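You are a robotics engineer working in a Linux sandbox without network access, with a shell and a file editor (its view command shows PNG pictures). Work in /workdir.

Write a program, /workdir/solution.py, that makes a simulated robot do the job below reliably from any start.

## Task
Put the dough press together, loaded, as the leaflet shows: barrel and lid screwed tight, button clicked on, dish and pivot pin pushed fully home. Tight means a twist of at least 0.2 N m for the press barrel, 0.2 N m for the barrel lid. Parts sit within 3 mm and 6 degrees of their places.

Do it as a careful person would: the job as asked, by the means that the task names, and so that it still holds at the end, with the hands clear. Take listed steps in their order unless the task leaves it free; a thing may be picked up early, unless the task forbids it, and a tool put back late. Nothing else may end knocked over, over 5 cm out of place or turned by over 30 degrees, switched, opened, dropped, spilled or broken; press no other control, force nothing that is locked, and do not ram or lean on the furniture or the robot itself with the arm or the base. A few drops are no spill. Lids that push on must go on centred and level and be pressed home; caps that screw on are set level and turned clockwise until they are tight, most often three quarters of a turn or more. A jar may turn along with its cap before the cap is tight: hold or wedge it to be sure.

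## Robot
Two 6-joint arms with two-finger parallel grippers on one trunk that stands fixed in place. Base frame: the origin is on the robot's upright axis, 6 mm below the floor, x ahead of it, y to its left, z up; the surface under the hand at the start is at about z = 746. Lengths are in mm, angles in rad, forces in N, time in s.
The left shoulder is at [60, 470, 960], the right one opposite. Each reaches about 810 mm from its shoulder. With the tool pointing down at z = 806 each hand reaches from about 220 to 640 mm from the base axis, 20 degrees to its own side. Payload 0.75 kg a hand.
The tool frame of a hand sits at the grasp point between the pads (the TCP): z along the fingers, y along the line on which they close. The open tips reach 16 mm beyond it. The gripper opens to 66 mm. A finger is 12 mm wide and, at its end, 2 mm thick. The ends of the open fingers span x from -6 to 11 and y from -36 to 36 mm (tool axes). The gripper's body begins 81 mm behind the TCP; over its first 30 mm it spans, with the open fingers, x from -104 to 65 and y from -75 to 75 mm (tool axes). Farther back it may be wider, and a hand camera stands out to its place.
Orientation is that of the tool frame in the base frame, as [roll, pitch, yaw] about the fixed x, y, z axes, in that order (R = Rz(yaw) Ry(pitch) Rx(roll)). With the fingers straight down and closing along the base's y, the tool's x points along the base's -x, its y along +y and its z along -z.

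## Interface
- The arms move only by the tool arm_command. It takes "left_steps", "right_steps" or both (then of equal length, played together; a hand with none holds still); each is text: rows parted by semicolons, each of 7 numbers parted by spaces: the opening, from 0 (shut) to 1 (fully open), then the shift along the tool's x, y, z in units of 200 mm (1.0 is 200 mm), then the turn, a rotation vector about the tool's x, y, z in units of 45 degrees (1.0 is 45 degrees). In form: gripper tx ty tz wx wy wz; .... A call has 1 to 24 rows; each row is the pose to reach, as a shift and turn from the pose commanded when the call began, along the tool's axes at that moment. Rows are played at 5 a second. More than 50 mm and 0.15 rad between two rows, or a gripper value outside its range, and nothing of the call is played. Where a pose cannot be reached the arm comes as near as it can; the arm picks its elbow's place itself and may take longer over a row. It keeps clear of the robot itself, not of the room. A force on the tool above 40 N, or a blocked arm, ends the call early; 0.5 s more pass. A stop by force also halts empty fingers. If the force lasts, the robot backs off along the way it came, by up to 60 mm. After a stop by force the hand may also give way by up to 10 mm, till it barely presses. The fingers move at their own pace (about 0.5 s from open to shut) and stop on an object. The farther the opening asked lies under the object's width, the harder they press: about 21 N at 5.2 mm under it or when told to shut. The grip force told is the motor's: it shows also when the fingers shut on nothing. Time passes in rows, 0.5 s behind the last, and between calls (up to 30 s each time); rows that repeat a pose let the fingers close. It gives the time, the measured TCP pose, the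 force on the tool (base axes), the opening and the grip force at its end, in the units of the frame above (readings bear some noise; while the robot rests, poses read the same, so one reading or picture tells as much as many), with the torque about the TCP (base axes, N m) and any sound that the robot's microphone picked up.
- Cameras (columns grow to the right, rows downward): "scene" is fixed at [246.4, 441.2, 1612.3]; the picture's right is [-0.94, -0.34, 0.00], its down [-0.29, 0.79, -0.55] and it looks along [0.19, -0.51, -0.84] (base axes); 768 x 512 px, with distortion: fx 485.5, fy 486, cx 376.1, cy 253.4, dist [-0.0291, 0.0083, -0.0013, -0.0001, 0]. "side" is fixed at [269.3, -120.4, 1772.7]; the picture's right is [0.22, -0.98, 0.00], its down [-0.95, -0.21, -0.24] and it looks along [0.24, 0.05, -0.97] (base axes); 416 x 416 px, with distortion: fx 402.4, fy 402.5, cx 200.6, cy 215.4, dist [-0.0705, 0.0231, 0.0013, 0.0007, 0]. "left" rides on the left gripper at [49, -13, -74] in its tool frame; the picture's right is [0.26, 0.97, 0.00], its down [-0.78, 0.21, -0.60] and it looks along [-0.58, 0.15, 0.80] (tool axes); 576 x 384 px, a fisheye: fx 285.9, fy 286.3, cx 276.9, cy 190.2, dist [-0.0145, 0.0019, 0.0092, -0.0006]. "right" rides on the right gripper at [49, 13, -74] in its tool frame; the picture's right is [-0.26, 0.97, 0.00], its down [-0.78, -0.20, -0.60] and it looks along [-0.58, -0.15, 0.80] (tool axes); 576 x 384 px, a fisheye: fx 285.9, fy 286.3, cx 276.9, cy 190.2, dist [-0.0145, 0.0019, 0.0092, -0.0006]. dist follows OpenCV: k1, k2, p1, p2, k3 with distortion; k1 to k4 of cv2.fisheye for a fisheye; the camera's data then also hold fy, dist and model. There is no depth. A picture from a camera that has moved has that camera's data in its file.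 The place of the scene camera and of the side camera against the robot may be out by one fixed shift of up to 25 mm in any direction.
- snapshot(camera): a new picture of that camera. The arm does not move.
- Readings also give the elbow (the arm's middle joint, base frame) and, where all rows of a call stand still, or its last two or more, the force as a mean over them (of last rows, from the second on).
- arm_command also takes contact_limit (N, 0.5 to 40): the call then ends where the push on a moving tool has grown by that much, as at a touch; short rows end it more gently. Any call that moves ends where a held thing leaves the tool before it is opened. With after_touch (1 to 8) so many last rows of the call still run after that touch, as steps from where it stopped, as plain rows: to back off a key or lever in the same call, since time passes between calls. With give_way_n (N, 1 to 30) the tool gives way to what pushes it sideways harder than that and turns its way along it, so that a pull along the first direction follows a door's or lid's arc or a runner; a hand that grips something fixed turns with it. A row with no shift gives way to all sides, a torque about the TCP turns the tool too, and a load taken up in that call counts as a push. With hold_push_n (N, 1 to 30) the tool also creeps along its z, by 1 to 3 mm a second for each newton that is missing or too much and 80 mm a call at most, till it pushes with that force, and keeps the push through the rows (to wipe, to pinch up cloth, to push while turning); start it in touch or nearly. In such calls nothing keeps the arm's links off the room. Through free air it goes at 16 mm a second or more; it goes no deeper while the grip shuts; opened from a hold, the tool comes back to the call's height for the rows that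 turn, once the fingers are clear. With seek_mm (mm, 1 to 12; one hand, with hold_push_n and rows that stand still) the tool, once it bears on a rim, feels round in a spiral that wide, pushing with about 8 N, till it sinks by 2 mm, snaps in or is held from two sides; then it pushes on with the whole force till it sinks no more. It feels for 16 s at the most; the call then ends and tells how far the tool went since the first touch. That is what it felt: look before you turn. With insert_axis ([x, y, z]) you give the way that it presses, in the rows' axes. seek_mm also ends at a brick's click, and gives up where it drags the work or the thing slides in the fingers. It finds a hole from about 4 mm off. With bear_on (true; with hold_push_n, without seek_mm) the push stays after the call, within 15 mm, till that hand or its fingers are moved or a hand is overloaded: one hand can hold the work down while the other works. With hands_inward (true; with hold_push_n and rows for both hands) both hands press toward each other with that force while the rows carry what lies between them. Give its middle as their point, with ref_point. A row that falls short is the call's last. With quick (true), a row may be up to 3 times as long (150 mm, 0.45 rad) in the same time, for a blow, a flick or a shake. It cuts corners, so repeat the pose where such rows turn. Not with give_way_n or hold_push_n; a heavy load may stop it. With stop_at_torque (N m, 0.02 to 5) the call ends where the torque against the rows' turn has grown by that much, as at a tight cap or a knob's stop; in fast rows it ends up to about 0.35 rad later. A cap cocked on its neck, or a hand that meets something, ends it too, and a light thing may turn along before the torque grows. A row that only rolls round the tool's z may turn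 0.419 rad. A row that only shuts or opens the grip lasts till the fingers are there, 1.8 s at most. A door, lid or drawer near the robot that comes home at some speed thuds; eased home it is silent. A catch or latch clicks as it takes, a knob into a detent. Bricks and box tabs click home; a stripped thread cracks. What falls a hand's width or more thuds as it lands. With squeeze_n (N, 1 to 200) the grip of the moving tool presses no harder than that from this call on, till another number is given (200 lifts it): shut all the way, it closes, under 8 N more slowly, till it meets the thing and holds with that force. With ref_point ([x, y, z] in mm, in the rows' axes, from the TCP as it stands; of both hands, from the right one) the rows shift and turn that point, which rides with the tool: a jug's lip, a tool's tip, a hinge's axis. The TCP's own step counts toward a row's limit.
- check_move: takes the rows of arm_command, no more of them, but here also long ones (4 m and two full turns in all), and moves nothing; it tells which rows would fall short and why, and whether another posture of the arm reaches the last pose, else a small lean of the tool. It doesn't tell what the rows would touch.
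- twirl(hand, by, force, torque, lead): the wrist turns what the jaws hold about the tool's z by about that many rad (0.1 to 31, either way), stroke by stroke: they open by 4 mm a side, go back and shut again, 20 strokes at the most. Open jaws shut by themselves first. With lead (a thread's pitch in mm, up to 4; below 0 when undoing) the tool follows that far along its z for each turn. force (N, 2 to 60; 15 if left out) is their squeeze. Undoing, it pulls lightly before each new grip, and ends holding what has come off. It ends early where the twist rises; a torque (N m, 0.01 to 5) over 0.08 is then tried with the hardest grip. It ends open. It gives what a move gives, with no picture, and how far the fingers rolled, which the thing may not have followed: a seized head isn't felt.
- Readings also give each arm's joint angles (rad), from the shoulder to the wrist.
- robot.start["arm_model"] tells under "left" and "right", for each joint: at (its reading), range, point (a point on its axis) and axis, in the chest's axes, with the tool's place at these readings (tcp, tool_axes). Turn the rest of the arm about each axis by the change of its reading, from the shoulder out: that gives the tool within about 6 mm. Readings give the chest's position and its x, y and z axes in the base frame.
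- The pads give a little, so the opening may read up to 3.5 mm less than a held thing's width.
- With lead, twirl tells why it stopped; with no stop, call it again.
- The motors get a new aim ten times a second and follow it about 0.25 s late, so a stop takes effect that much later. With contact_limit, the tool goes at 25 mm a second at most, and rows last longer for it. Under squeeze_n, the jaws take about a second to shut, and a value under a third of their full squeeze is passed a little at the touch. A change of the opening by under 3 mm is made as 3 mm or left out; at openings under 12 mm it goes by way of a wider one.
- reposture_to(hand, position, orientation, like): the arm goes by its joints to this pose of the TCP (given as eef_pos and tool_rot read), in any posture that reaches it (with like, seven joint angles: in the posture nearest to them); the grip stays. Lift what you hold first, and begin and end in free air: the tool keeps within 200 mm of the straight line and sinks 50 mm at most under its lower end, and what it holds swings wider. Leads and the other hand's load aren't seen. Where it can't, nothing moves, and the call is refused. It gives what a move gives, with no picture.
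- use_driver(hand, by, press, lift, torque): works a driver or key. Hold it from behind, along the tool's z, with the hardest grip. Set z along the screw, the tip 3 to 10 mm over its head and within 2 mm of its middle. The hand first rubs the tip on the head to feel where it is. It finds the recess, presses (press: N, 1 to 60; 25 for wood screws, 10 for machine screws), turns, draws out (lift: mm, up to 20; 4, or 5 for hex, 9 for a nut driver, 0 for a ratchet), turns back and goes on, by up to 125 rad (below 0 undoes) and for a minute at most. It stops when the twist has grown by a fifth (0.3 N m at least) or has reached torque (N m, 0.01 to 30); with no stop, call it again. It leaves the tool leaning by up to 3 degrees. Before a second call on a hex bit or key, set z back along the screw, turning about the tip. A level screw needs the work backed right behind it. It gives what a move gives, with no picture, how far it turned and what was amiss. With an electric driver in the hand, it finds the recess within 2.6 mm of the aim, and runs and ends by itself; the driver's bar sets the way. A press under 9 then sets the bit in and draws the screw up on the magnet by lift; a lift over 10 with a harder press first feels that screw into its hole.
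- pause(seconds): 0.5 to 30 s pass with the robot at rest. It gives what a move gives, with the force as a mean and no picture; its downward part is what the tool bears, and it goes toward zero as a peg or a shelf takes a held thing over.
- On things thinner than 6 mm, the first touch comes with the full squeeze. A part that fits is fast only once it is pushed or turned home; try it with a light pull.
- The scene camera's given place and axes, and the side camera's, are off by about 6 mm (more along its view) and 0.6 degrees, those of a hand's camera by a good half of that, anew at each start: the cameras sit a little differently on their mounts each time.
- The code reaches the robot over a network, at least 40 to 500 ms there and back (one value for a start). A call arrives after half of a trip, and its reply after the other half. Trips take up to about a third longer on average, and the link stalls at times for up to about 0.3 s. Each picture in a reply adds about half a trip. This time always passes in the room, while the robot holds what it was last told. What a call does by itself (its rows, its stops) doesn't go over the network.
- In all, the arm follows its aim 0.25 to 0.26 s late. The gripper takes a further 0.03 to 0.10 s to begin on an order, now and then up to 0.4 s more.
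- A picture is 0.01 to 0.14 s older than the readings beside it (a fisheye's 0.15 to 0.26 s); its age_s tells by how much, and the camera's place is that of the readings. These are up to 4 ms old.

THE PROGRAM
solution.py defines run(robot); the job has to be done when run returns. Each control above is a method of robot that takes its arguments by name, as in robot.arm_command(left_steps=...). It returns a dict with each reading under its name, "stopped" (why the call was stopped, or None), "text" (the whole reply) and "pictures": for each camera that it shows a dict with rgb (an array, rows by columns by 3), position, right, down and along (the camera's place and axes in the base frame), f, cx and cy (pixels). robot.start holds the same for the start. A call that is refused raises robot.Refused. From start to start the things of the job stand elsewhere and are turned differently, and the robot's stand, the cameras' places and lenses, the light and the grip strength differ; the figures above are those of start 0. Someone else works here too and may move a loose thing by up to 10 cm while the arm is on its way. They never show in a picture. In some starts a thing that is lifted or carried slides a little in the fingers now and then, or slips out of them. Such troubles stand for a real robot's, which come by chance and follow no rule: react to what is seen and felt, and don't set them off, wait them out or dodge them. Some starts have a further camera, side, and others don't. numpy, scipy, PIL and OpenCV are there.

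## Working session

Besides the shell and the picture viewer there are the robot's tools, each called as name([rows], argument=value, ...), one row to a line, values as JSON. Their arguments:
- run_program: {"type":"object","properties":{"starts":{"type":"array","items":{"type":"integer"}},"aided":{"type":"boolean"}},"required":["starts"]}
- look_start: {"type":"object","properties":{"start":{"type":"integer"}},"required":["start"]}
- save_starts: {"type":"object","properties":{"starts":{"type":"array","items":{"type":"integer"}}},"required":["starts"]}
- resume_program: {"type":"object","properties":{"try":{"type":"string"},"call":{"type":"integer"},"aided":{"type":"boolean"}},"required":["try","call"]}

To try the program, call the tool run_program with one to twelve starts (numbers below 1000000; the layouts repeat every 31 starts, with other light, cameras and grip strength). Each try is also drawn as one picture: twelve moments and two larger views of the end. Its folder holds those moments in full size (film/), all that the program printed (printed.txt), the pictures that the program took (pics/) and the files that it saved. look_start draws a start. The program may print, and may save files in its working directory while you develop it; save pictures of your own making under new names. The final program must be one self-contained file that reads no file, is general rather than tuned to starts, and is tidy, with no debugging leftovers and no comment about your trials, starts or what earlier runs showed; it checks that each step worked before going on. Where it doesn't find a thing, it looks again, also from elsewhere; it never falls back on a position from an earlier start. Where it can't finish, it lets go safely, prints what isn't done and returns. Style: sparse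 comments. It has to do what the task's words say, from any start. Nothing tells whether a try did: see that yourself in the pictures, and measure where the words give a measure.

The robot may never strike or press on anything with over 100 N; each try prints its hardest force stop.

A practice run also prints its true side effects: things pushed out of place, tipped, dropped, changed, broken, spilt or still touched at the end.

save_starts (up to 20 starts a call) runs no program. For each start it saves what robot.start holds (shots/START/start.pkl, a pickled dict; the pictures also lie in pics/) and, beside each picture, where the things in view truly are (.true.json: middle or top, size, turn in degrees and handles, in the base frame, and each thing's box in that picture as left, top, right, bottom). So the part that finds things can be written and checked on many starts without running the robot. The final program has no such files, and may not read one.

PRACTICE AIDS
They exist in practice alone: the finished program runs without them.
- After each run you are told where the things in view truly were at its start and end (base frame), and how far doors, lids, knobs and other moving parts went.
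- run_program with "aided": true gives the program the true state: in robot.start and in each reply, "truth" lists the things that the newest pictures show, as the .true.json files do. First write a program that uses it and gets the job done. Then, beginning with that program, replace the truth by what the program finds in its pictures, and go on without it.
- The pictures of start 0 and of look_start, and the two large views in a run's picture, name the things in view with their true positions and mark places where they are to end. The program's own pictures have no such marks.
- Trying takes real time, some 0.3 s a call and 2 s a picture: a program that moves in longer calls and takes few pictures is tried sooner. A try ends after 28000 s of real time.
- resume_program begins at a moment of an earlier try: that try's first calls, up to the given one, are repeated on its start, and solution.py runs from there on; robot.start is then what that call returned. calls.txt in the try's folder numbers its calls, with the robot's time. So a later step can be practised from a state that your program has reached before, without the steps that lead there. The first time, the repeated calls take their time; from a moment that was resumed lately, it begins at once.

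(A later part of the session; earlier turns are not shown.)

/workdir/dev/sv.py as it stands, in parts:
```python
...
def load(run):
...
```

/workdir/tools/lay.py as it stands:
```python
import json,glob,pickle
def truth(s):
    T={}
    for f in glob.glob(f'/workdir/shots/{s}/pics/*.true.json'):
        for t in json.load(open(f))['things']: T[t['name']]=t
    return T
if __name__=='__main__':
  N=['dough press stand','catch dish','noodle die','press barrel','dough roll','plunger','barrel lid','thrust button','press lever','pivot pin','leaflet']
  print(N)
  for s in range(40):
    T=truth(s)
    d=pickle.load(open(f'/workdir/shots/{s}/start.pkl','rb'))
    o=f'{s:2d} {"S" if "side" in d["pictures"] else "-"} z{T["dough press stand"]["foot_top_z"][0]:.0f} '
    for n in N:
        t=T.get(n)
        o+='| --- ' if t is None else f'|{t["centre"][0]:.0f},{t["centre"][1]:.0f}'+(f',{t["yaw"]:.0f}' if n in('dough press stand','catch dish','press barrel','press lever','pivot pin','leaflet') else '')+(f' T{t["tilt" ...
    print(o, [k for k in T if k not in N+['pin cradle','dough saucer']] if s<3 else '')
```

```bash
cd /workdir && cat src/l_stand.py tools/ed.py tools/show.py tools/L.py tools/build.py
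```

```text
# ---------------------------------------------------------------- bringing the stand within reach of both hands
# It is too heavy to lift: shut fingers tow it by its ring, or turn it by a push near a corner.

WORK_PLACE, LEEWAY = np.array([390., 35., -78.]), np.array([35., 70., 38.])
BALANCE, FOOT_SPREAD = np.array([33., -3, 0]), 80.
FOOTPRINT = Box('none', (-60, 105), (-75, 65), (-999, 999))
CORNERS = np.array(list(itertools.product((-60, 105), (-75, 65), [0], [1])))
# Points on the base's sides, and the inward direction there.
PUSH_POINTS = [((x, y, 8), (0, -np.sign(y), 0)) for x in (-44, 89) for y in (-75, 65)]
PUSH_POINTS += [((x, y, 8), (-np.sign(x), 0, 0)) for x in (-60, 105) for y in (-59, 49)]


class Stroke:
    """The stand's poses during one push, with the fingertips' place at each."""

    def __init__(self, poses, tips):
        self.poses, self.tips = np.concatenate([poses[:1], poses]), tips
        self.checks, self.arm, self.attitude = np.linspace(0, len(poses), 5).astype(int), None, None

    def zones(self):
        return [(STAND, pose) for pose in self.poses[::-2]] + [(FINGERS, tool) for tool in moved(self.attitude, self.tips[::3])]

    def gaps(self, points):
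        """How far each point lies from the stand before the stroke, and at the least from stand and fingers during it."""
        gaps = FOOTPRINT.gap((points - self.poses[self.checks, None, :3, 3]) @ self.poses[self.checks, :3, :3])
        return gaps[0], np.minimum(gaps, norm(points[:, :2] - self.tips[self.checks, None, :2], axis=-1) - 16).min(0)

    def choose_hand(self, bench):
        """Chooses the arm and the tool's attitude that suit the stroke best, and gives their cost."""
        options, ends, ways = [], self.tips[[0, -1]], unit(self.tips[[1, -1]] - self.tips[[0, -2]])
        for arm in bench.arms:
            attitudes = rz(arm.bearing(ends[0])) @ PUSHING
            costs = strain(arm, moved(attitudes, np.r_[self.tips[::-4], ends[:1], ends + UP * HOVER][:, None])).max(0)
            costs += 12 * np.maximum(.2 - attitudes[:, :3, 2] @ ways.T, 0).max(1) ** 2 + 20 * np.maximum(.9 + attitudes[:, 2, 2], 0)
            options += [(cost, arm, attitude) for cost, attitude in zip(costs, attitudes) if cost < 9]
        for cost, self.arm, self.attitude in sorted(options, key=first):
            if self.misses(bench, bench.loose):
                return cost
        return np.inf

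    def misses(self, bench, obstacles):
        return all(bench.clearance(self.arm, self.arm.solve(moved(self.attitude, self.tips[i])), 0,
                                   {**obstacles, STAND: self.poses[i], COLUMN: self.poses[i]}, [STAND]) > 11 for i in self.checks)


PUSHING = np.array([aimed((0, 0, 0), *rad(angles)) @ shift(-3.6, 0, -16)
                    for angles in itertools.product(range(-88, 89, 22), (2, 14, 24, 34, 45), (0, -45, 45))])


def tow(stand, goal):
    step, lever = np.r_[goal - stand[:2, 3], 0], -stand[:3, :3] @ BALANCE
    shares, askew = np.linspace(0, 1, 2 + int(norm(step) / 8)), np.angle(complex(*step[:2]) / complex(*lever[:2]))
    fading = np.exp(-shares * norm(step) * norm(lever) / (FOOT_SPREAD ** 2 + lever @ lever))
    poses = moved(stand @ rz(askew - 2 * np.arctan(np.tan(askew / 2) * fading)), np.outer(shares, step))
    return Stroke(poses, np.r_[poses[:, :3, 3], poses[-1:, :3, 3] + 9 * unit(step)] + 49 * UP)


def shove(stand, point, inward, angle):
    leverage = np.cross(point - BALANCE, inward)[2]
    centre = shift(*BALANCE + np.cross(UP, inward) * FOOT_SPREAD ** 2 / leverage)
    poses = stand @ centre @ rz(np.sign(leverage) * np.linspace(0, angle, 2 + int(angle / .05))) @ inv(centre)
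    return Stroke(poses, np.r_[[place(stand, point - 18 * inward)], poses[:, :3] @ np.r_[point - 4 * inward, 1]])


def strokes_from(stand):
    goals = [WORK_PLACE[:2] + offset for offset in itertools.product((-20, 0, 20, 50), (-50, -20, 10, 40, 70))]
    goals += list(stand[:2, 3] + circle(8, 45)[:, :2])
    return ([tow(stand, goal) for goal in goals if norm(goal - stand[:2, 3]) > 15]
            + [shove(stand, *np.array(push, float), rad(angle)) for push in PUSH_POINTS for angle in (18, 35, 55)])


def misplacement(stand):
    x, y, yaw = np.r_[stand[:2, 3], deg(heading(stand))] - WORK_PLACE
    return abs(np.array([x, y, wrap(yaw, 360)])) / LEEWAY


def work_cost(bench, poses):
    """How awkward the assembly would be with the stand as it is supposed to be."""
    bench.fitted, cost = {}, screwing(bench, 165)[0]
    for thing, seat in SEATS.items():
        if thing in (DISH, DOUGH, LEVER, PIN) and cost < np.inf:
            seated = seating(bench, thing)
            least = min(seated(*each)[0] for each in itertools.product(bench.arms, thing.grasps))
            cost += min((price / 4 + min(seated(arm, grasp)[0], least + 2.5) for price, arm, grasp, _ in grips(bench, thing, poses[thing])),
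                        default=np.inf if thing in HOLDERS else least + 2.5)
        bench.fitted[thing] = seat
    return cost


def plan_strokes(bench, fixed):
    """A best-first search for strokes that end with the stand well placed; each comes with the things in its way."""
    points = [place(pose, thing.points) for thing, pose in bench.loose.items()]
    things, firsts, points = list(bench.loose), np.cumsum([0] + [len(each) for each in points[:-1]]), np.concatenate(points)
    movable, queue, order, visited = [thing for thing in things if thing not in fixed], [], itertools.count(), set()

    def add(cost, plan, stage):
        off = misplacement(plan[-1][0].poses[-1] if plan else bench.stand)
        guess = min(off[:2] @ off[:2], 2.5 + .2 * norm(off[:2])) + min(off[2] ** 2, 2.6 * off[2])
        if cost < np.inf:
            heapq.heappush(queue, (cost + guess, next(order), cost, plan, stage))

    add(0, [], 'reached')
    while queue and len(visited) < 250:
        _, _, cost, plan, stage = heapq.heappop(queue)
        stand = plan[-1][0].poses[-1] if plan else bench.stand
        supposed, cell = bench.supposing(stand, movable), tuple(np.r_[stand[:2, 3] / 18, heading(stand) / .2].round())
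        if stage == 'done':
            note('PLAN', cost, len(visited), *[('tow' if s.tips[0][2] > bench.table + 30 else 'shove', *np.r_[s.poses[-1][:2, 3], deg(heading(s.poses[-1]))].round().astype(int).tolist(), *[t.name for t in near]) for s, near in plan])  #D
            return plan
        if stage == 'final':
            lane = min(footprint_gap(LANE, stand, place(bench.loose[thing], thing.points)).min() for thing in fixed)
            add(cost + (max(work_cost(supposed, bench.loose) - 3.5, 0) / 2 if lane > 8 else np.inf), plan, 'done')
        elif stage == 'proposed' and cell not in visited:
            add(cost + plan[-1][0].choose_hand(supposed) / 2, plan, 'reached')
        elif cell not in visited:
            visited.add(cell)
            if misplacement(stand).max() < 1.4:
                add(cost, plan, 'final')
            cleared = [thing for _, near in plan for thing in near]
            for stroke in strokes_from(stand):
                before, during = (np.minimum.reduceat(gaps, firsts) for gaps in stroke.gaps(points))
                near = {thing: gap for thing, was, gap in zip(things, before, during) if gap < min(20, was - 2)}
                price = sum(.4 * (thing not in cleared) if thing in movable else (20 - gap) / 4 + 20 * (gap < 5) for thing, gap in near.items())
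                overhang = bench.ground.gap(CORNERS @ stroke.poses[:, :3].transpose(0, 2, 1)).max(1)
                price += max(overhang.max() - max(overhang[0], 8), 0) / 4
                add(cost + 1.8 + price, plan + [(stroke, [thing for thing in near if thing in movable])], 'proposed')
    raise Blocked('no way to move the stand')


def make_stroke(bench, stroke):
    arm, attitude = stroke.arm, stroke.attitude
    note('hand', arm.side, attitude[:3, 2])  #D
    arm.opening = OPEN / 2
    bench.travel(arm, moved(attitude, stroke.tips[0] + UP * HOVER))
    tools, lead = moved(attitude, place(sight(bench, arm) @ inv(stroke.poses[0]), stroke.tips)), np.zeros(3)
    arm.opening = 0
    arm.glide(shift(z=25) @ tools[0], 5, .6)
    arm.glide(tools[0], 6)
    tell(STAND)  #D
    try:
        for part in np.array_split(tools[1:], 1 + len(tools) // 4):
            miss = arm.glide(moved(part[-1], lead), 6) + lead
            lead = np.clip(lead - .6 * miss, [-15, -15, -14], 15)
            note('pushed', miss, lead); tell(STAND)  #D
            if norm(miss) > 28:
                break
    finally:
        done = norm(tools[:, :3, 3] - arm.tool()[:3, 3], axis=1).argmin()
        bench.calibration.disturb(15, .3, stroke.poses[done] @ inv(stroke.poses[0]))
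        arm.relax()
        back = moved(arm.tool(), 4 * unit(stroke.tips[-2] - stroke.tips[-1]))
        arm.haven = shift(z=HOVER) @ back
        arm.glide(back)
        arm.glide(arm.haven, 12, .3)
    note('EXPECTED', stroke.poses[-1][:2, 3], deg(heading(stroke.poses[-1]))); tell(STAND)  #D
    if not measure_stand(bench, [arm, arm.partner], 1):
        raise Trouble('the stand is not where it was put')


def place_stand(bench):
    stuck = []
    for _ in range(16):
        fixed = [thing for thing in bench.loose if not thing.grasps or thing in HOLDERS] + stuck
        plan = plan_strokes(bench, fixed)
        goal = plan[-1][0].poses[-1] if plan else bench.stand
        zones = [zone for stroke, _ in plan for zone in stroke.zones()] + [(LANE, goal)]
        if not plan:
            break
        stroke, near = plan[0]
        try:
            for thing, pose in bench.poses([STAND, *fixed]).items():
                if thing in near or not stroke.misses(bench, {thing: pose}):
                    set_aside(bench, thing, zones, pose[:2, 3])
        except Blocked:
            if thing not in bench.loose:
                raise
            stuck.append(thing)
            continue
        make_stroke(bench, stroke)
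        stuck = []
    else:
        raise Trouble('the stand does not come to its place')
    for thing, pose in bench.poses([STAND, DISH, *fixed]).items():
        if footprint_gap(LANE, goal, place(pose, thing.points)).min() < 12:
            set_aside(bench, thing, zones, pose[:2, 3])
    for arm in bench.arms:
        measure_stand(bench, [arm], 3, 6)
def ed(f,*pairs):
    p='/workdir/'+(f if '/' in f else __import__('glob').glob('/workdir/src/'+f+'*')[0][9:]); s=open(p).read()
    for a,b in zip(pairs[::2],pairs[1::2]):
        if isinstance(a,tuple):
            i=s.index(a[0]); j=s.index(a[1],i) if a[1] else len(s); s=s[:i]+b+s[j:]
        else:
            assert s.count(a)==1,(f,s.count(a),a); s=s.replace(a,b)
    open(p,'w').write(s)
"""show.py RUN call[,call..] [crop x0 y0 x1 y1 | auto] : snapshots with their fits -> v/m.png"""
import sys,pickle,glob,cv2,numpy as np,os
sys.path.insert(0,'/workdir/tools'); from mont import mont
def load(run): return [l for l in pickle.load(open(sorted(glob.glob(f'/workdir/runs/{run}'))[-1]+'/log.pkl','rb')) if l[0]=='snap']
def rgb(l): return cv2.imdecode(np.frombuffer(l[3]['rgb'],np.uint8),1)
def pic(l,sc=1.,box=None,dots=True):
    im=cv2.resize((255*(rgb(l)[:,:,::-1]/255.)**.75).astype(np.uint8),None,fx=sc,fy=sc,interpolation=cv2.INTER_CUBIC)
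    for f in l[8] if dots else []:
        for u,c,g in zip(f['pixels'],f['crease'],f['good']):
            cv2.circle(im,tuple(int(v) for v in (u+.5)*sc*16-8),14,((0,255,0) if not c else (255,255,0)) if g else (255,0,255),-1,cv2.LINE_AA,4)
    im=im[::-1,::-1]
    if box: b=(np.array(box)*sc).astype(int); im=im[b[1]:b[3],b[0]:b[2]]
    return im.copy()
if __name__=='__main__':
    ims,labs=[],[]; box=[int(v) for v in os.environ['BOX'].split(',')] if 'BOX' in os.environ else None
    for a in sys.argv[1:]:
        run,_,calls=a.partition(':'); S=load(run)
        if not calls: print(run,' '.join(f'{l[2]}{l[1][0]}{len(l[8])}' for l in S)); continue
        for c in calls.split(','):
            l=min(S,key=lambda l:abs(l[2]-int(c))); ims.append(pic(l,float(os.environ.get('SC',1)),box,'RAW' not in os.environ)); labs.append(f'{run[-8:]} {l[2]} {l[1]}')
    if ims: mont(ims,int(os.environ.get('COLS',min(len(ims),max(1,1500//ims[0].shape[1])))),'/workdir/v/m.png',1.,labs)
import os; os.environ['OMP_NUM_THREADS']=os.environ['OPENBLAS_NUM_THREADS']='1'
import sys,pickle,glob,json,time; sys.path[:0]=['/workdir/tools']
import build as _b
_s=_b.build(); open('/tmp/_lib.py','w').write(_s); exec(compile(_s,'/tmp/_lib.py','exec'),globals())
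from mont import mont
from lay import truth
np.set_printoptions(precision=2,suppress=True,linewidth=170)
def snaps(run): return [l for l in pickle.load(open(glob.glob(f'/workdir/runs/{run}*')[0]+'/log.pkl','rb')) if l[0]=='snap']
def rpose(r,h): return frame(Rotation.from_euler('xyz',r[h+'_tool_rot']).as_matrix(),r[h+'_eef_pos'])
def draw(pic,fits,sc=3,box=None,size=None,flip=True):
    fits=fits if isinstance(fits,list) else [fits]
    U=np.concatenate([(f.outline if hasattr(f,'outline') else f).pixels for f in fits]+[np.zeros((0,2))])
    if box is None: box=(*np.maximum(U.min(0)-10,0),*np.minimum(U.max(0)+10,pic.size)) if len(U) else (0,0,*pic.size)
    if size: sc=size/max(box[2]-box[0],box[3]-box[1])
    im=cv2.resize((255*(pic.data['rgb'][:,:,::-1]/255.)**.7).astype(np.uint8),None,fx=sc,fy=sc,interpolation=cv2.INTER_CUBIC)
    for f in fits:
        o=f.outline if hasattr(f,'outline') else f
        for j,(u,kd) in enumerate(zip(o.pixels,o.kind)):
            good=hasattr(f,'miss') and len(f.miss)==len(o.pixels) and abs(f.miss[j])<1.2 and f.trust[j]>.08
            cv2.circle(im,tuple(int(v) for v in (u+.5)*sc*16-8),16,((0,255,0) if kd!='crease' else (255,255,0)) if good else (255,0,255),-1,cv2.LINE_AA,4)
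    b=(np.array(box)*sc).astype(int); im=im[b[1]:b[3],b[0]:b[2]]
    return (im[::-1,::-1] if flip else im).copy()
def bundle(make,par,views,free,rounds=6,R=3,sig=.8,spread=(10,10,10,5,5,5),step=3.1,quiet=False):
    """views: dict(p=Picture,T=pose in cam,T0=prior,b=blockers,kw=extra args of make,g=group id sharing a pose correction)"""
    Pr=np.diag(1/(np.array(spread,float)*[1,1,1,1.75,1.75,1.75])**2); m=len(free)
    for v in views: v.setdefault('T0',v['T'])
    for it in range(rounds):
        H=np.eye(m)*.5; g=np.zeros(m); G={}; tot=[]
        for i,v in enumerate(views):
            kw=v.get('kw',{}); p,T=v['p'],v['T']; sh=make(par,**kw); S=Outline(p,sh,T,v.get('b',()),step)
            if len(S.points)<5: continue
            pos,w=S.candidates(p,R); eye=inv(T)[:3,3]
            f=lambda T,P:((p.project(place(T,P))-S.pixels)*S.normal).sum(1)
            A=np.array([(f(T@twist(d*TWIST_UNITS*1e-3),S.points)-f(T@twist(-d*TWIST_UNITS*1e-3),S.points))/2e-3 for d in np.eye(6)]).T; B=[]
            for k in free:
                P2=np.concatenate([e[0] for s in make({**par,k:par[k]+1e-4},**kw) for e in s.edges(eye,step)])
                B.append(f(T,P2[S.keep])/1e-4 if len(P2)==len(S.keep) else np.zeros(len(A)))
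            B=np.array(B).T; B[np.abs(B)>60]=0
            q=w/(1+(pos/sig)**2)**2; r=pos[np.arange(len(q)),q.argmax(1)]; q=q.max(1); tot.append(((abs(r)<1.2)&(q>.08)).mean()); q=q/sig**2
            e=G.setdefault(v.get('g',i),dict(aa=Pr.copy(),ab=0,ar=-Pr@(untwist(inv(v['T0'])@T)/TWIST_UNITS),v=[]))
            e['aa']+=A.T@(A*q[:,None]); e['ab']+=A.T@(B*q[:,None]); e['ar']+=A.T@(q*r); e['v'].append(v)
            H+=B.T@(B*q[:,None]); g+=B.T@(q*r)
        for e in G.values(): e['i']=inv(e['aa']); H-=e['ab'].T@e['i']@e['ab']; g-=e['ab'].T@e['i']@e['ar']
        d=np.linalg.solve(H,g)
        for k,x in zip(free,d): par[k]+=x
        for e in G.values():
            for v in e['v']: v['T']=v['T']@twist(e['i']@(e['ar']-e['ab']@d)*TWIST_UNITS)
    if not quiet: print('inl %.2f'%np.mean(tot),' '.join(f'{k}={par[k]:.2f}({s:.2f})' for k,s in zip(free,np.sqrt(np.diag(inv(H))))))
def log(run): return pickle.load(open(glob.glob(f'/workdir/runs/{run}')[0]+'/log.pkl','rb'))
class FakeRobot:
    def __init__(s,n): s.start=pickle.load(open(f'/workdir/shots/{n}/start.pkl','rb'))
import sys,glob,re
def build(final=False,tail=()):
    out=[]
    for f in sorted(glob.glob('/workdir/src/*.py')):
        if final and f.split('/')[-1].startswith('y_'): continue
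        s=open(f).read().rstrip('\n')
        if final: s='\n'.join(l for l in s.split('\n') if not l.endswith('#D'))
        out.append(s)
    out+=[open(t).read() for t in tail]
    return '\n\n\n'.join(out).rstrip('\n')+'\n'
if __name__=='__main__':
    a=sys.argv[1:]; src=build('final' in a,[x for x in a if x.endswith('.py')]); compile(src,'solution.py','exec')
    open('/workdir/solution.py','w').write(src); print(len(src.split('\n')),'lines')
```

```bash
cd /workdir && ls runs | tail -20 && grep -n -E "=====|TROUBLE|SEEN|PLAN|EXPECTED|FETCH|ASIDE|DRAW|CHECKPOINT|STOP" runs/025_start4/out.txt | cut -c1-220
```

```text
022_start9
023_start9
024_start0
024_start1
024_start10
024_start11
024_start2
024_start3
024_start4
024_start5
024_start6
024_start7
024_start8
024_start9
025_start1
025_start10
025_start3
025_start4
025_start5
025_start6
3:2 ===== placing the stand
197:50 PLAN 4.35 2 ('shove', 409, 65, -101, 'lid', 'button')
198:50 ASIDE lid right -> [ 460.   -120.    731.37] cost 0.05 tried 0
213:65 ASIDE button right -> [400.   -90.   731.37] cost 0.08 tried 0
254:93 EXPECTED [408.91  65.36] -100.92
259:95 PLAN 0.00 1
279:109 CHECKPOINT place_stand 212.10 cpu 21.87
280:109 ===== the dish
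281:109 FETCH dish left tilt -0.00 cost 0.16 seat 0.04 0.04
324:140 SEEN dish [ 1.25 -2.55  1.94] [-0.18 -0.22  0.07] 0.92
327:140 TROUBLE Trouble('the dish is not in its place') slide_dish_in>unfit
410:178 FETCH dish left tilt -0.00 cost 0.82 seat 0.04 0.04
450:207 SEEN dish [ 1.23 -2.43  2.05] [-0.12 -0.17  0.14] 0.87
453:208 CHECKPOINT slide_dish_in 373.00 cpu 31.13
454:208 ===== the die
455:208 FETCH die left tilt 15.00 cost 0.40 seat 0.16 0.16
490:234 TROUBLE Trouble('the die is not in its place') seat_die>offset_seen>unfit
556:271 FETCH die left tilt 15.00 cost 0.49 seat 0.16 0.16
594:298 TROUBLE Trouble('the die is not in its place') seat_die>offset_seen>unfit
660:335 FETCH die left tilt 15.00 cost 0.49 seat 0.17 0.17
695:359 SEEN die [-0.13  0.05 -0.58] [-0.09  0.04  0.2 ] 0.61
698:360 CHECKPOINT seat_die 640.20 cpu 45.85
699:360 ===== the barrel
700:360 DRAW barrel left [-35.    60.62   0.  ] cost 5.03
710:370 FETCH barrel left tilt 45.00 cost 2.71 seat 0.68 0.06
744:395 SEEN barrel [-0.36 -1.22 -0.04] [-0.45  0.15  0.  ] 0.90
787:432 ASIDE barrel left -> [355.  195.  759.7] cost 4.16 tried 17
794:439 STOP stopped in row 6 (left hand): the held thing left the tool; the commanded pose is now the measured one
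795:439 TROUBLE Stopped('the left arm stopped: stopped in row 6 (left hand): the held thing left the tool; the commanded pose is now the measured one') screw_barrel_on>lower>fetch>set_aside>pick>glide>follow>send
862:494 TROUBLE Trouble('the barrel is not to be seen') take_stock>look_around>locate
929:546 TROUBLE Trouble('the barrel is not to be seen') take_stock>look_around>locate
997:599 TROUBLE Trouble('the barrel is not to be seen') take_stock>look_around>locate
1064:651 TROUBLE Trouble('the barrel is not to be seen') take_stock>look_around>locate
1131:703 TROUBLE Trouble('the barrel is not to be seen') take_stock>look_around>locate
```

```bash
cd /workdir && awk '$1>=395 && $1<=441' runs/025_start4/out.txt | cut -c1-200
```

```text
395   fit ['stand'] score 0.88 n 270 moved [ 0.62  1.32 -0.51] [ 0.23 -0.1   0.02]
395   fit ['barrel'] score 0.90 n 166 moved [-1.1   0.65 -0.04] [0.26 0.4  0.  ]
395 SEEN barrel [-0.36 -1.22 -0.04] [-0.45  0.15  0.  ] 0.90
395 TRUE barrel [ -0.5   0.6 100. ] yaw 173 tilt 180 [ 62. 138.]
395 TRUE stand [410.29  51.62 732.  ] -104.00 tilt 0
397 travel left [412.25  55.7  907.  ] q [-0.86  0.73  0.95 -0.06  1.44  0.99] vias 1 miss [ 1.84 -2.72  8.18] w 65.90 
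398 glide left [412.25  55.7  899.  ] miss [-0.09  0.65  1.96] [ 0.02 -0.01  0.21] F [ 1.8 -2.8  3.6] [ 0.12  0.13 -0.02] w 65.90 
399   fit ['stand'] score 0.92 n 489 moved [-1.52  0.51 -0.41] [-0.24  0.19 -0.03]
400 glide left [411.22  56.82 886.59] miss [-0.83 -0.09 -0.26] [-0.23  0.31 -0.09] F [ 2.3 -1.9  2.6] [ 0.1   0.1  -0.05] w 65.90 
401 glide left [411.22  56.82 876.59] miss [-0.12  0.31  1.76] [-0.28 -0.01 -0.05] F [ 2.1 -1.6  2.9] [ 0.12  0.15 -0.02] w 65.90 
402 grip left 0 57.40 23.60 
403 stroke [ 0.05 -0.07  0.14] 56.20
403 TRUE barrel [  0.4   0.8 100. ] yaw 106 tilt 180 [ 62. 138.]
403 TRUE stand [410.29  51.62 732.  ] -104.00 tilt 0
405 grip left 66.00 65.90 0.00 
406 glide left [411.22  56.82 876.59] miss [0.9  0.1  2.69] [-0.21 -0.29 -0.2 ] F [  9.1 -10.7  -0.3] [ 0.14  0.06 -0.07] w 65.90 
407 glide left [411.22  56.82 876.59] miss [-0.39  0.83 -1.57] [0.33 0.11 0.38] F [-1.6  3.   1.9] [-0.03  0.03  0.04] w 65.90 
408 glide left [411.22  56.82 876.59] miss [-1.84 -0.28 -0.23] [ 0.23  0.12 -0.05] F [ 4.8 -5.5 -2.6] [ 0.12  0.1  -0.03] w 65.90 
409 grip left 0 57.40 23.20 
410 stroke [-0.05 -0.02  0.03] 57.40
410 TRUE barrel [ -0.5   0.6 100. ] yaw 29 tilt 180 [ 62. 138.]
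410 TRUE stand [410.29  51.62 732.  ] -104.00 tilt 0
412 grip left 66.00 65.90 0.10 
413 glide left [411.22  56.82 876.59] miss [ 1.41 -1.    3.47] [-0.24 -0.26  0.16] F [-2.2  3.4 -4.4] [-0.14 -0.12 -0.02] w 65.90 
414 glide left [411.22  56.82 876.59] miss [ 0.92 -1.4   2.97] [-0.24 -0.26  0.1 ] F [  9.7 -10.8   1.4] [0.07 0.09 0.01] w 65.90 
415 glide left [411.22  56.82 876.59] miss [-0.32  0.01 -0.42] [-0.13 -0.06 -0.22] F [  9.9 -11.8  -1. ] [0.13 0.11 0.04] w 65.90 
416 grip left 0 56.20 22.50 
417 stroke [-0.21 -0.18  0.1 ] 56.20
417 TRUE barrel [ -0.5   0.6 100. ] yaw -50 tilt 180 [ 62. 138.]
417 TRUE stand [410.29  51.62 732.  ] -104.00 tilt 0
419 grip left 66.00 65.90 0.10 
420 glide left [411.22  56.82 876.59] miss [-0.03  1.35 -0.82] [ 0.12  0.36 -0.03] F [ 0.6  0.2 -2.4] [-0.11 -0.12 -0.02] w 65.90 
421 grip left 0 57.40 23.00 
422 stroke [0.06 0.03 0.05] 57.40
422 TRUE barrel [ -0.3  -0.4 100. ] yaw -130 tilt 179 [ 62. 139.]
422 TRUE stand [410.29  51.62 732.  ] -104.00 tilt 0
424 grip left 66.00 65.90 0.10 
425 glide left [411.22  56.82 876.59] miss [-0.02 -0.49  0.95] [-0.29 -0.03  0.18] F [ 7.  -8.8 -0.3] [ 0.05 -0.03 -0.02] w 65.90 
426 grip left 0 56.20 22.80 
427 stroke [-0.28 -0.21  0.03] 56.20
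427 TRUE barrel [ -1.5   0.4 101. ] yaw 150 tilt 179 [ 62. 139.]
427 TRUE stand [410.29  51.62 732.  ] -104.00 tilt 0
429 grip left 66.00 65.90 0.00 
431 grip left 66.00 65.90 0.00 
432 glide left [411.46  59.34 923.42] miss [ 1.05  0.68 -2.64] [ 0.22  0.24 -0.27] F [-1.5  1.  -4. ] [-0.12 -0.13  0.01] w 65.90 
432 ASIDE barrel left -> [355.  195.  759.7] cost 4.16 tried 17
433 travel left [417.09  60.68 893.26] q [-0.55  0.88  1.01 -0.98  1.54  1.99] vias 1 miss [-3.03  0.74 -0.56] w 65.90 
434   fit ['barrel'] score 0.89 n 191 moved [-1.39  1.85 -0.84] [-0.32  0.1   0.  ]
435 glide left [415.7   62.53 886.42] miss [-1.02 -0.59  1.42] [-0.35  0.16 -0.41] F [ 1.7 -0.6  2.7] [ 0.01  0.1  -0.11] w 65.90 
436 glide left [415.7   62.53 855.42] miss [ 0.03 -0.21 -3.1 ] [0.04 0.11 0.03] F [ 3.9 -3.4  2. ] [-0.06  0.18 -0.06] w 65.90 
437 glide left [415.7   62.53 847.42] miss [ 0.79 -0.61  2.08] [-0.06 -0.34  0.1 ] F [ 2.8 -1.9  3.1] [ 0.    0.12 -0.12] w 65.90 
438 grip left 0 57.40 23.20 
439 STOP stopped in row 6 (left hand): the held thing left the tool; the commanded pose is now the measured one
439 TROUBLE Stopped('the left arm stopped: stopped in row 6 (left hand): the held thing left the tool; the commanded pose is now the measured one') screw_barrel_on>lower>fetch>set_aside>pick>glide>fol
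440 glide left [417.09  60.68 893.26] miss [ 0.07 -0.07  3.08] [-0.18 -0.66  0.41] F [-5.7  4.7 -1.1] [ 0.03 -0.07  0.  ] w 0.00 
441 glide right [ 380.  -440.   961.1] miss [ 1.46 -0.06  5.66] [ 0.17 -1.33  0.11] F [ 0.3  0.5 -3.5] [-0.04  0.25 -0.03] w 65.90 
```

```bash
cd /workdir && ls runs/025_start4 runs/025_start4/film | head -60; sed -n 436,444p runs/025_start4/calls.txt | cut -c1-400; python3 - <<'E'
import pickle
L=pickle.load(open('/workdir/runs/025_start4/log.pkl','rb'))
for l in L:
    if l[0]=='move' and l[5]['stopped']:
        print(l[5]['text'][:900]); print([ (t['name'],t['centre'],t.get('tilt')) for t in l[5].get('truth',[])])
E
```

```text
runs/025_start4:
calls.txt
cp_109_place_stand.pkl
cp_208_slide_dish_in.pkl
cp_360_seat_die.pkl
film
film.png
log.pkl
out.txt
pics
printed.txt
solution.py

runs/025_start4/film:
00_0s.png
01_41s.png
02_88s.png
03_138s.png
04_195s.png
05_308s.png
06_433s.png
07_667s.png
08_784s.png
09_915s.png
10_1130s.png
11_1219s.png
436 799.1 s arm_command
437 800.5 s arm_command
438 802.5 s arm_command
439 805.0 s arm_command
440 806.1 s arm_command
441 807.3 s arm_command
442 808.3 s reposture_to
443 814.1 s arm_command
444 816.7 s arm_command
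t: 805.0
left_eef_pos: [420.5, 57.7, 902.6]
left_tool_rot: [3.046, 0.99, 0.738]
left_contact_force: [2.3, -1.0, 1.0]
left_moment: [0.01, -0.06, 0.06]
left_gripper_width: 0.0
left_finger_force: 17.2
left_joint angles: [0.546, 0.866, 0.0, 1.035, 0.972, 1.527, -2.002]
left_elbow: [288.2, 331.1, 1108.9]
right_eef_pos: [374.9, -443.4, 957.3]
right_tool_rot: [-3.119, 0.152, -3.077]
right_contact_force: [-3.8, 0.1, -1.8]
right_moment: [0.03, -0.15, -0.04]
right_gripper_width: 65.9
right_finger_force: 0.0
right_joint angles: [0.103, -0.173, 0.0, 2.122, -0.033, 1.04, 0.052]
right_elbow: [67.0, -469.0, 1265.9]
left joints allow a turn about the tool's z of: [1.047, -5.061]
chest position: [-0.2, -0.1, 959.7]
chest axes: [[1.0, 0.0, 0.0], [0.0, 1.0, 0.0], [0.0, 0.0, 1.0]]
stopped in row 6 (left hand): the held thing left the tool; the commanded pose is now the measured one
[('dough press stand', [400.0, 31.0, 835.0], 0), ('catch dish', [390.0, 56.0, 755.0], 0), ('noodle die', [411.0, 52.0, 804.0], 0), ('dough roll', [557.0, 281.0, 757.0], 0), ('plunger', [332.0, -106.0, 760.0], 0), ('press lever', [610.0, -126.0, 743.0], 2), ('pivot pin', [327.0, -196.0, 746.0], 90), ('press barrel', [411.0, 51.0, 832.0], 180), ('barrel lid', [460.0, -122.0, 741.0], 0), ('thrust button', [401.0, -91.0, 740.0], 0), ('pink tray', [339.0, -550.0, 747.0], 0), ('blue tiffin tin', [547.0, -478.0, 753.0], 0), ('dough saucer', [557.0, 281.0, 738.0], 0), ('pin cradle', [324.0, -197.0, 740.0], 0), ('tiffin lid', [529.0, -637.0, 746.0], 0), ('leaflet', [814.0, -10.0, 864.0], 0)]
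```

```bash
cd /workdir && python3 tools/show.py 025_start4 && RAW=1 SC=1.3 COLS=2 python3 tools/show.py 025_start4:359,395,399,434
```

```text
025_start4 4l8 6l1 8l1 10l1 12l1 14l1 17r1 19r1 21r1 23r1 25r1 27r11 29r17 31r14 33r9 35r1 37r6 40l9 42l6 44l20 46l19 48l17 50l1 53r1 59r1 67r1 73r1 82l1 95l1 97l1 99l1 101l1 104r1 106r1 108r1 112l1 118l1 121l2 123l2 140l2 144l1 146l1 149r1 151r1 153r5 155r7 157r6 159r3 161r0 163r0 166l4 168l5 170l4 172l3 174l3 176l2 178l1 180l1 186l1 189l2 191l2 207l2 210l1 216l1 219l2 221l2 229l2 231l2 234r2 239l1 241l1 244r1 246r1 248r2 250r4 252r6 254r2 256r0 258r0 261l5 263l4 265l1 267l2 269l1 271l0 273l1 279l1 282l2 284l2 293l2 295l2 298r2 303l1 305l1 308r1 310r1 312r2 314r4 316r6 318r2 320r0 322r0 325l5 327l4 329l1 331l2 333l1 335l0 337l1 343l1 346l2 348l2 359l2 362l1 372l1 378l1 382l2 384l2 395l2 399l1 434l1 445l1 447l1 451r1 453r1 455r0 457r3 459r0 461r0 463r0 465r0 468l0 470l0 472l3 474l6 476l5 478l1 480l1 482l1 484l1 486l1 488l1 490l1 492l1 494l1 498l1 500l1 503r1 505r1 507r0 509r6 511r0 513r0 515r0 517r0 520l0 522l0 524l3 526l3 528l5 530l1 532l1 534l1 536l1 538l1 540l1 542l1 544l1 546l1 550l1 552l1 555r1 557r1 559r0 561r3 563r2 565r2 567r0 569r0 572l0 574l0 576l3 578l4 580l4 582l0 584l1 586l1 588r1 590r1 593l1 595l1 597l1 599l1 603l1 605l1 608r1 610r1 612r0 614r5 616r0 618r0 620r0 622r0 625l0 627l0 629l3 631l4 633l6 635l0 637l1 639l1 641l1 643l1 645l1 647l1 649l1 651l1 655l1 657l1 660r1 662r1 664r0 666r5 668r0 670r0 672r0 674r0 677l0 679l0 681l3 683l4 685l6 687l0 689l1 691l1 693l1 695l1 697l1 699l1 701l1 703l1
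```

View /workdir/v/m.png

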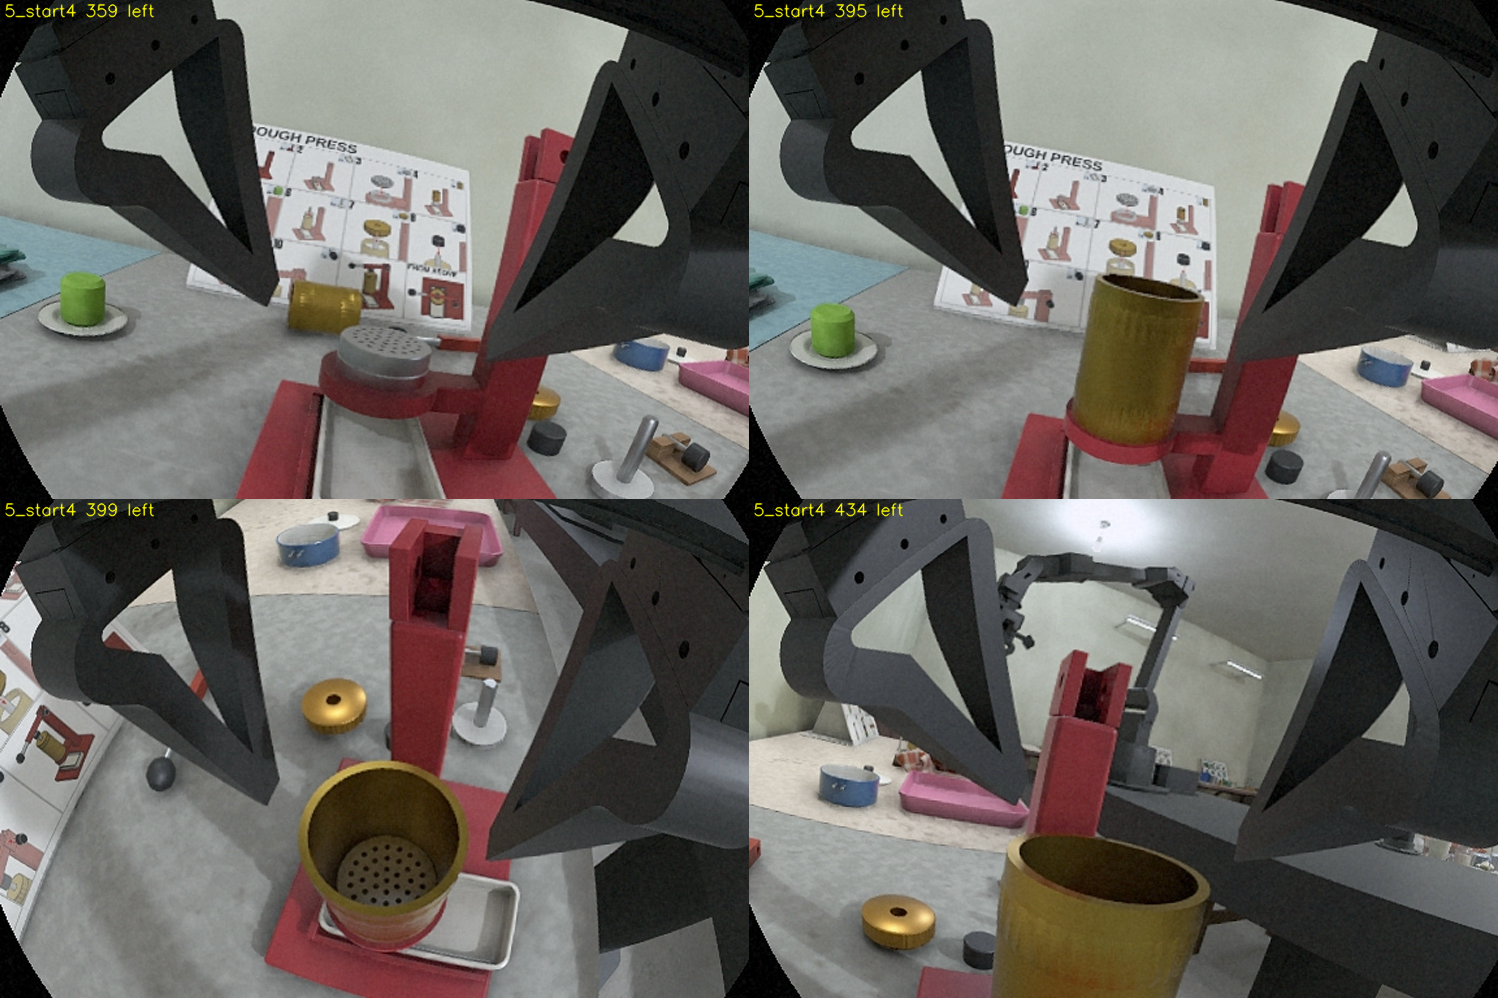

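```bash
cd /workdir && python3 - <<'E'
import pickle
L=pickle.load(open('/workdir/runs/025_start4/log.pkl','rb'))
for l in L:
    if l[0]=='snap' and 430<l[2]<460:
        print(l[2], [(k,v['centre'],v.get('tilt')) for k,v in l[9].items() if k in('noodle die','press barrel','dough press stand','catch dish')])
n=0
for l in L:
    if l[0]=='move' and 800<l[5]['t']<820:
        print(l[5]['t'], l[5].get('heard'), l[5]['left_gripper_width'], l[5]['left_eef_pos'], list(l[5].keys())[-6:])
E
ls runs/025_start4/pics | head -5; ls runs/025_start4/pics | wc -l; RAW=1 SC=1.3 COLS=2 python3 tools/show.py 025_start4:445,451
```

```text
434 [('dough press stand', [400.0, 31.0, 835.0], 0), ('catch dish', [390.0, 56.0, 755.0], 0), ('noodle die', [411.0, 52.0, 804.0], 0), ('press barrel', [411.0, 52.0, 832.0], 180)]
445 [('dough press stand', [400.0, 31.0, 835.0], 0), ('catch dish', [390.0, 56.0, 755.0], 0), ('noodle die', [235.0, 354.0, -1.0], 180), ('press barrel', [984.0, 650.0, 20.0], 90)]
447 [('dough press stand', [400.0, 31.0, 835.0], 0), ('catch dish', [390.0, 56.0, 755.0], 0), ('noodle die', [235.0, 354.0, -1.0], 180), ('press barrel', [984.0, 650.0, 20.0], 90)]
451 [('dough press stand', [400.0, 31.0, 835.0], 0), ('catch dish', [390.0, 56.0, 755.0], 0), ('noodle die', [235.0, 354.0, -1.0], 180), ('press barrel', [984.0, 650.0, 20.0], 90)]
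453 [('dough press stand', [400.0, 31.0, 835.0], 0), ('catch dish', [390.0, 56.0, 755.0], 0), ('noodle die', [235.0, 354.0, -1.0], 180), ('press barrel', [984.0, 650.0, 20.0], 90)]
455 [('dough press stand', [400.0, 31.0, 835.0], 0), ('catch dish', [390.0, 56.0, 755.0], 0), ('noodle die', [235.0, 354.0, -1.0], 180), ('press barrel', [984.0, 650.0, 20.0], 90)]
457 [('dough press stand', [400.0, 31.0, 835.0], 0), ('catch dish', [390.0, 56.0, 755.0], 0), ('noodle die', [235.0, 354.0, -1.0], 180), ('press barrel', [984.0, 650.0, 20.0], 90)]
459 [('dough press stand', [400.0, 31.0, 835.0], 0), ('catch dish', [390.0, 56.0, 755.0], 0), ('noodle die', [235.0, 354.0, -1.0], 180), ('press barrel', [984.0, 650.0, 20.0], 90)]
800.5 None 65.9 [421.9, 55.8, 860.1] ['right_joint angles', 'right_elbow', "left joints allow a turn about the tool's z of", 'chest position', 'chest axes', 'truth']
802.5 None 57.4 [421.7, 56.0, 859.7] ['right_joint angles', 'right_elbow', "left joints allow a turn about the tool's z of", 'chest position', 'chest axes', 'truth']
805.0 None 0.0 [420.5, 57.7, 902.6] ['right_elbow', "left joints allow a turn about the tool's z of", 'chest position', 'chest axes', 'stopped in row 6 (left hand)', 'truth']
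806.1 None 0.0 [421.8, 54.7, 907.2] ['right_joint angles', 'right_elbow', "left joints allow a turn about the tool's z of", 'chest position', 'chest axes', 'truth']
807.3 None 0.0 [421.8, 54.7, 907.2] ['right_joint angles', 'right_elbow', "right joints allow a turn about the tool's z of", 'chest position', 'chest axes', 'truth']
814.1 thud, thud 65.9 [279.4, 106.9, 962.2] ['right_elbow', "left joints allow a turn about the tool's z of", 'chest position', 'chest axes', 'heard', 'truth']
816.7 None 65.9 [251.2, 66.1, 902.5] ['right_joint angles', 'right_elbow', "left joints allow a turn about the tool's z of", 'chest position', 'chest axes', 'truth']
000_left.json
000_left.png
000_right.json
000_right.png
000_scene.json
492
```

View /workdir/v/m.png

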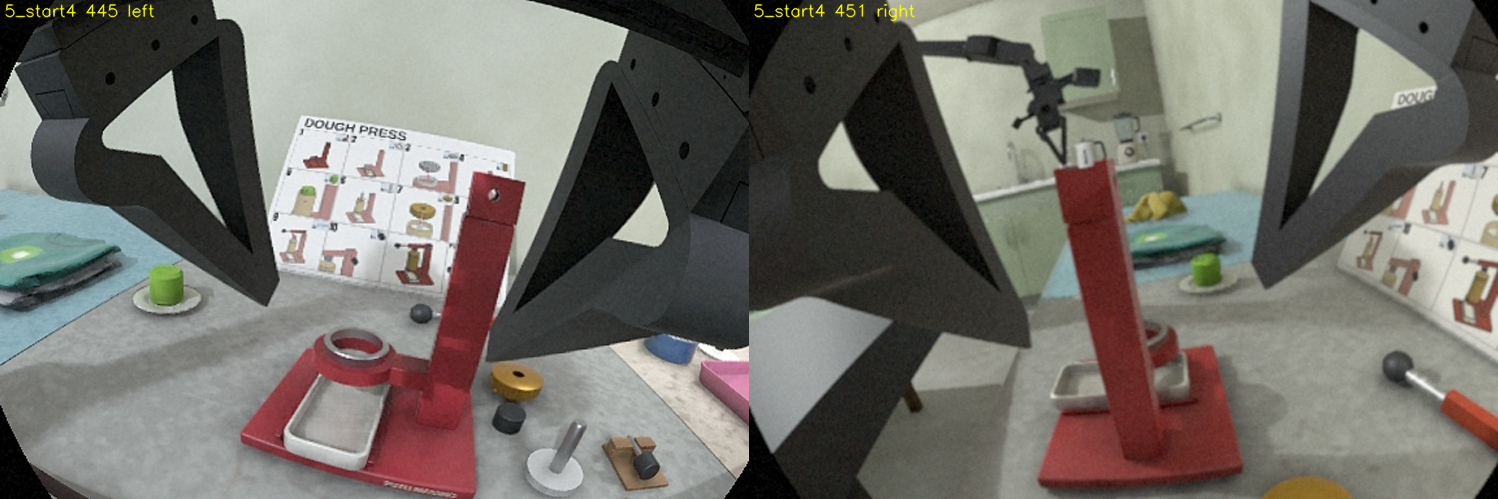

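```bash
cd /workdir && python3 - <<'E'
import sys; sys.path.insert(0,'tools')
from lay import truth
for n in range(31):
    t=truth(n); b=t['press barrel']; print(n, b['centre'], b['yaw'], b['tilt'], b.get('size'), {k:v for k,v in b.items() if k not in ('centre','yaw','tilt','size','name','box')} if n==0 else '')
E
RAW=1 SC=1.3 COLS=2 python3 tools/show.py 025_start4:362,372,378,384
```

```text
0 [376.0, -3.0, 775.0] 116.0 90 [58.0, 58.0, 76.0] {'foot_top_z': [746.0, 804.0]}
1 [238.0, 292.0, 763.0] -14.0 90 [58.0, 58.0, 76.0] 
2 [668.0, 106.0, 776.0] 60.0 90 [58.0, 58.0, 76.0] 
3 [576.0, 358.0, 777.0] 70.0 90 [58.0, 58.0, 76.0] 
4 [648.0, 35.0, 761.0] -93.0 90 [58.0, 58.0, 76.0] 
5 [378.0, 245.0, 772.0] -93.0 90 [58.0, 58.0, 76.0] 
6 [270.0, 64.0, 769.0] 158.0 90 [58.0, 58.0, 76.0] 
7 [385.0, 115.0, 765.0] -130.0 90 [58.0, 58.0, 76.0] 
8 [358.0, 126.0, 775.0] 34.0 90 [58.0, 58.0, 76.0] 
9 [633.0, 43.0, 777.0] 106.0 90 [58.0, 58.0, 76.0] 
10 [507.0, 166.0, 777.0] -61.0 90 [58.0, 58.0, 76.0] 
11 [576.0, 101.0, 765.0] 127.0 90 [58.0, 58.0, 76.0] 
12 [306.0, 280.0, 763.0] -174.0 90 [58.0, 58.0, 76.0] 
13 [691.0, -68.0, 778.0] -144.0 90 [58.0, 58.0, 76.0] 
14 [524.0, 100.0, 773.0] 98.0 90 [58.0, 58.0, 76.0] 
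15 [493.0, -48.0, 770.0] 129.0 90 [58.0, 58.0, 76.0] 
16 [612.0, 277.0, 761.0] -125.0 90 [58.0, 58.0, 76.0] 
17 [519.0, -72.0, 776.0] -2.0 90 [58.0, 58.0, 76.0] 
18 [648.0, 46.0, 762.0] -118.0 90 [58.0, 58.0, 76.0] 
19 [370.0, 282.0, 762.0] 20.0 90 [58.0, 58.0, 76.0] 
20 [391.0, 55.0, 767.0] 100.0 90 [58.0, 58.0, 76.0] 
21 [334.0, 102.0, 761.0] -12.0 90 [58.0, 58.0, 76.0] 
22 [307.0, 105.0, 767.0] -83.0 90 [58.0, 58.0, 76.0] 
23 [259.0, 102.0, 778.0] 5.0 90 [58.0, 58.0, 76.0] 
24 [566.0, 194.0, 762.0] -17.0 90 [58.0, 58.0, 76.0] 
25 [327.0, 64.0, 772.0] 82.0 90 [58.0, 58.0, 76.0] 
26 [286.0, 229.0, 777.0] 15.0 90 [58.0, 58.0, 76.0] 
27 [592.0, 121.0, 771.0] -87.0 90 [58.0, 58.0, 76.0] 
28 [559.0, 343.0, 770.0] -134.0 90 [58.0, 58.0, 76.0] 
29 [461.0, 222.0, 766.0] 87.0 90 [58.0, 58.0, 76.0] 
30 [353.0, 355.0, 773.0] -123.0 90 [58.0, 58.0, 76.0] 
```

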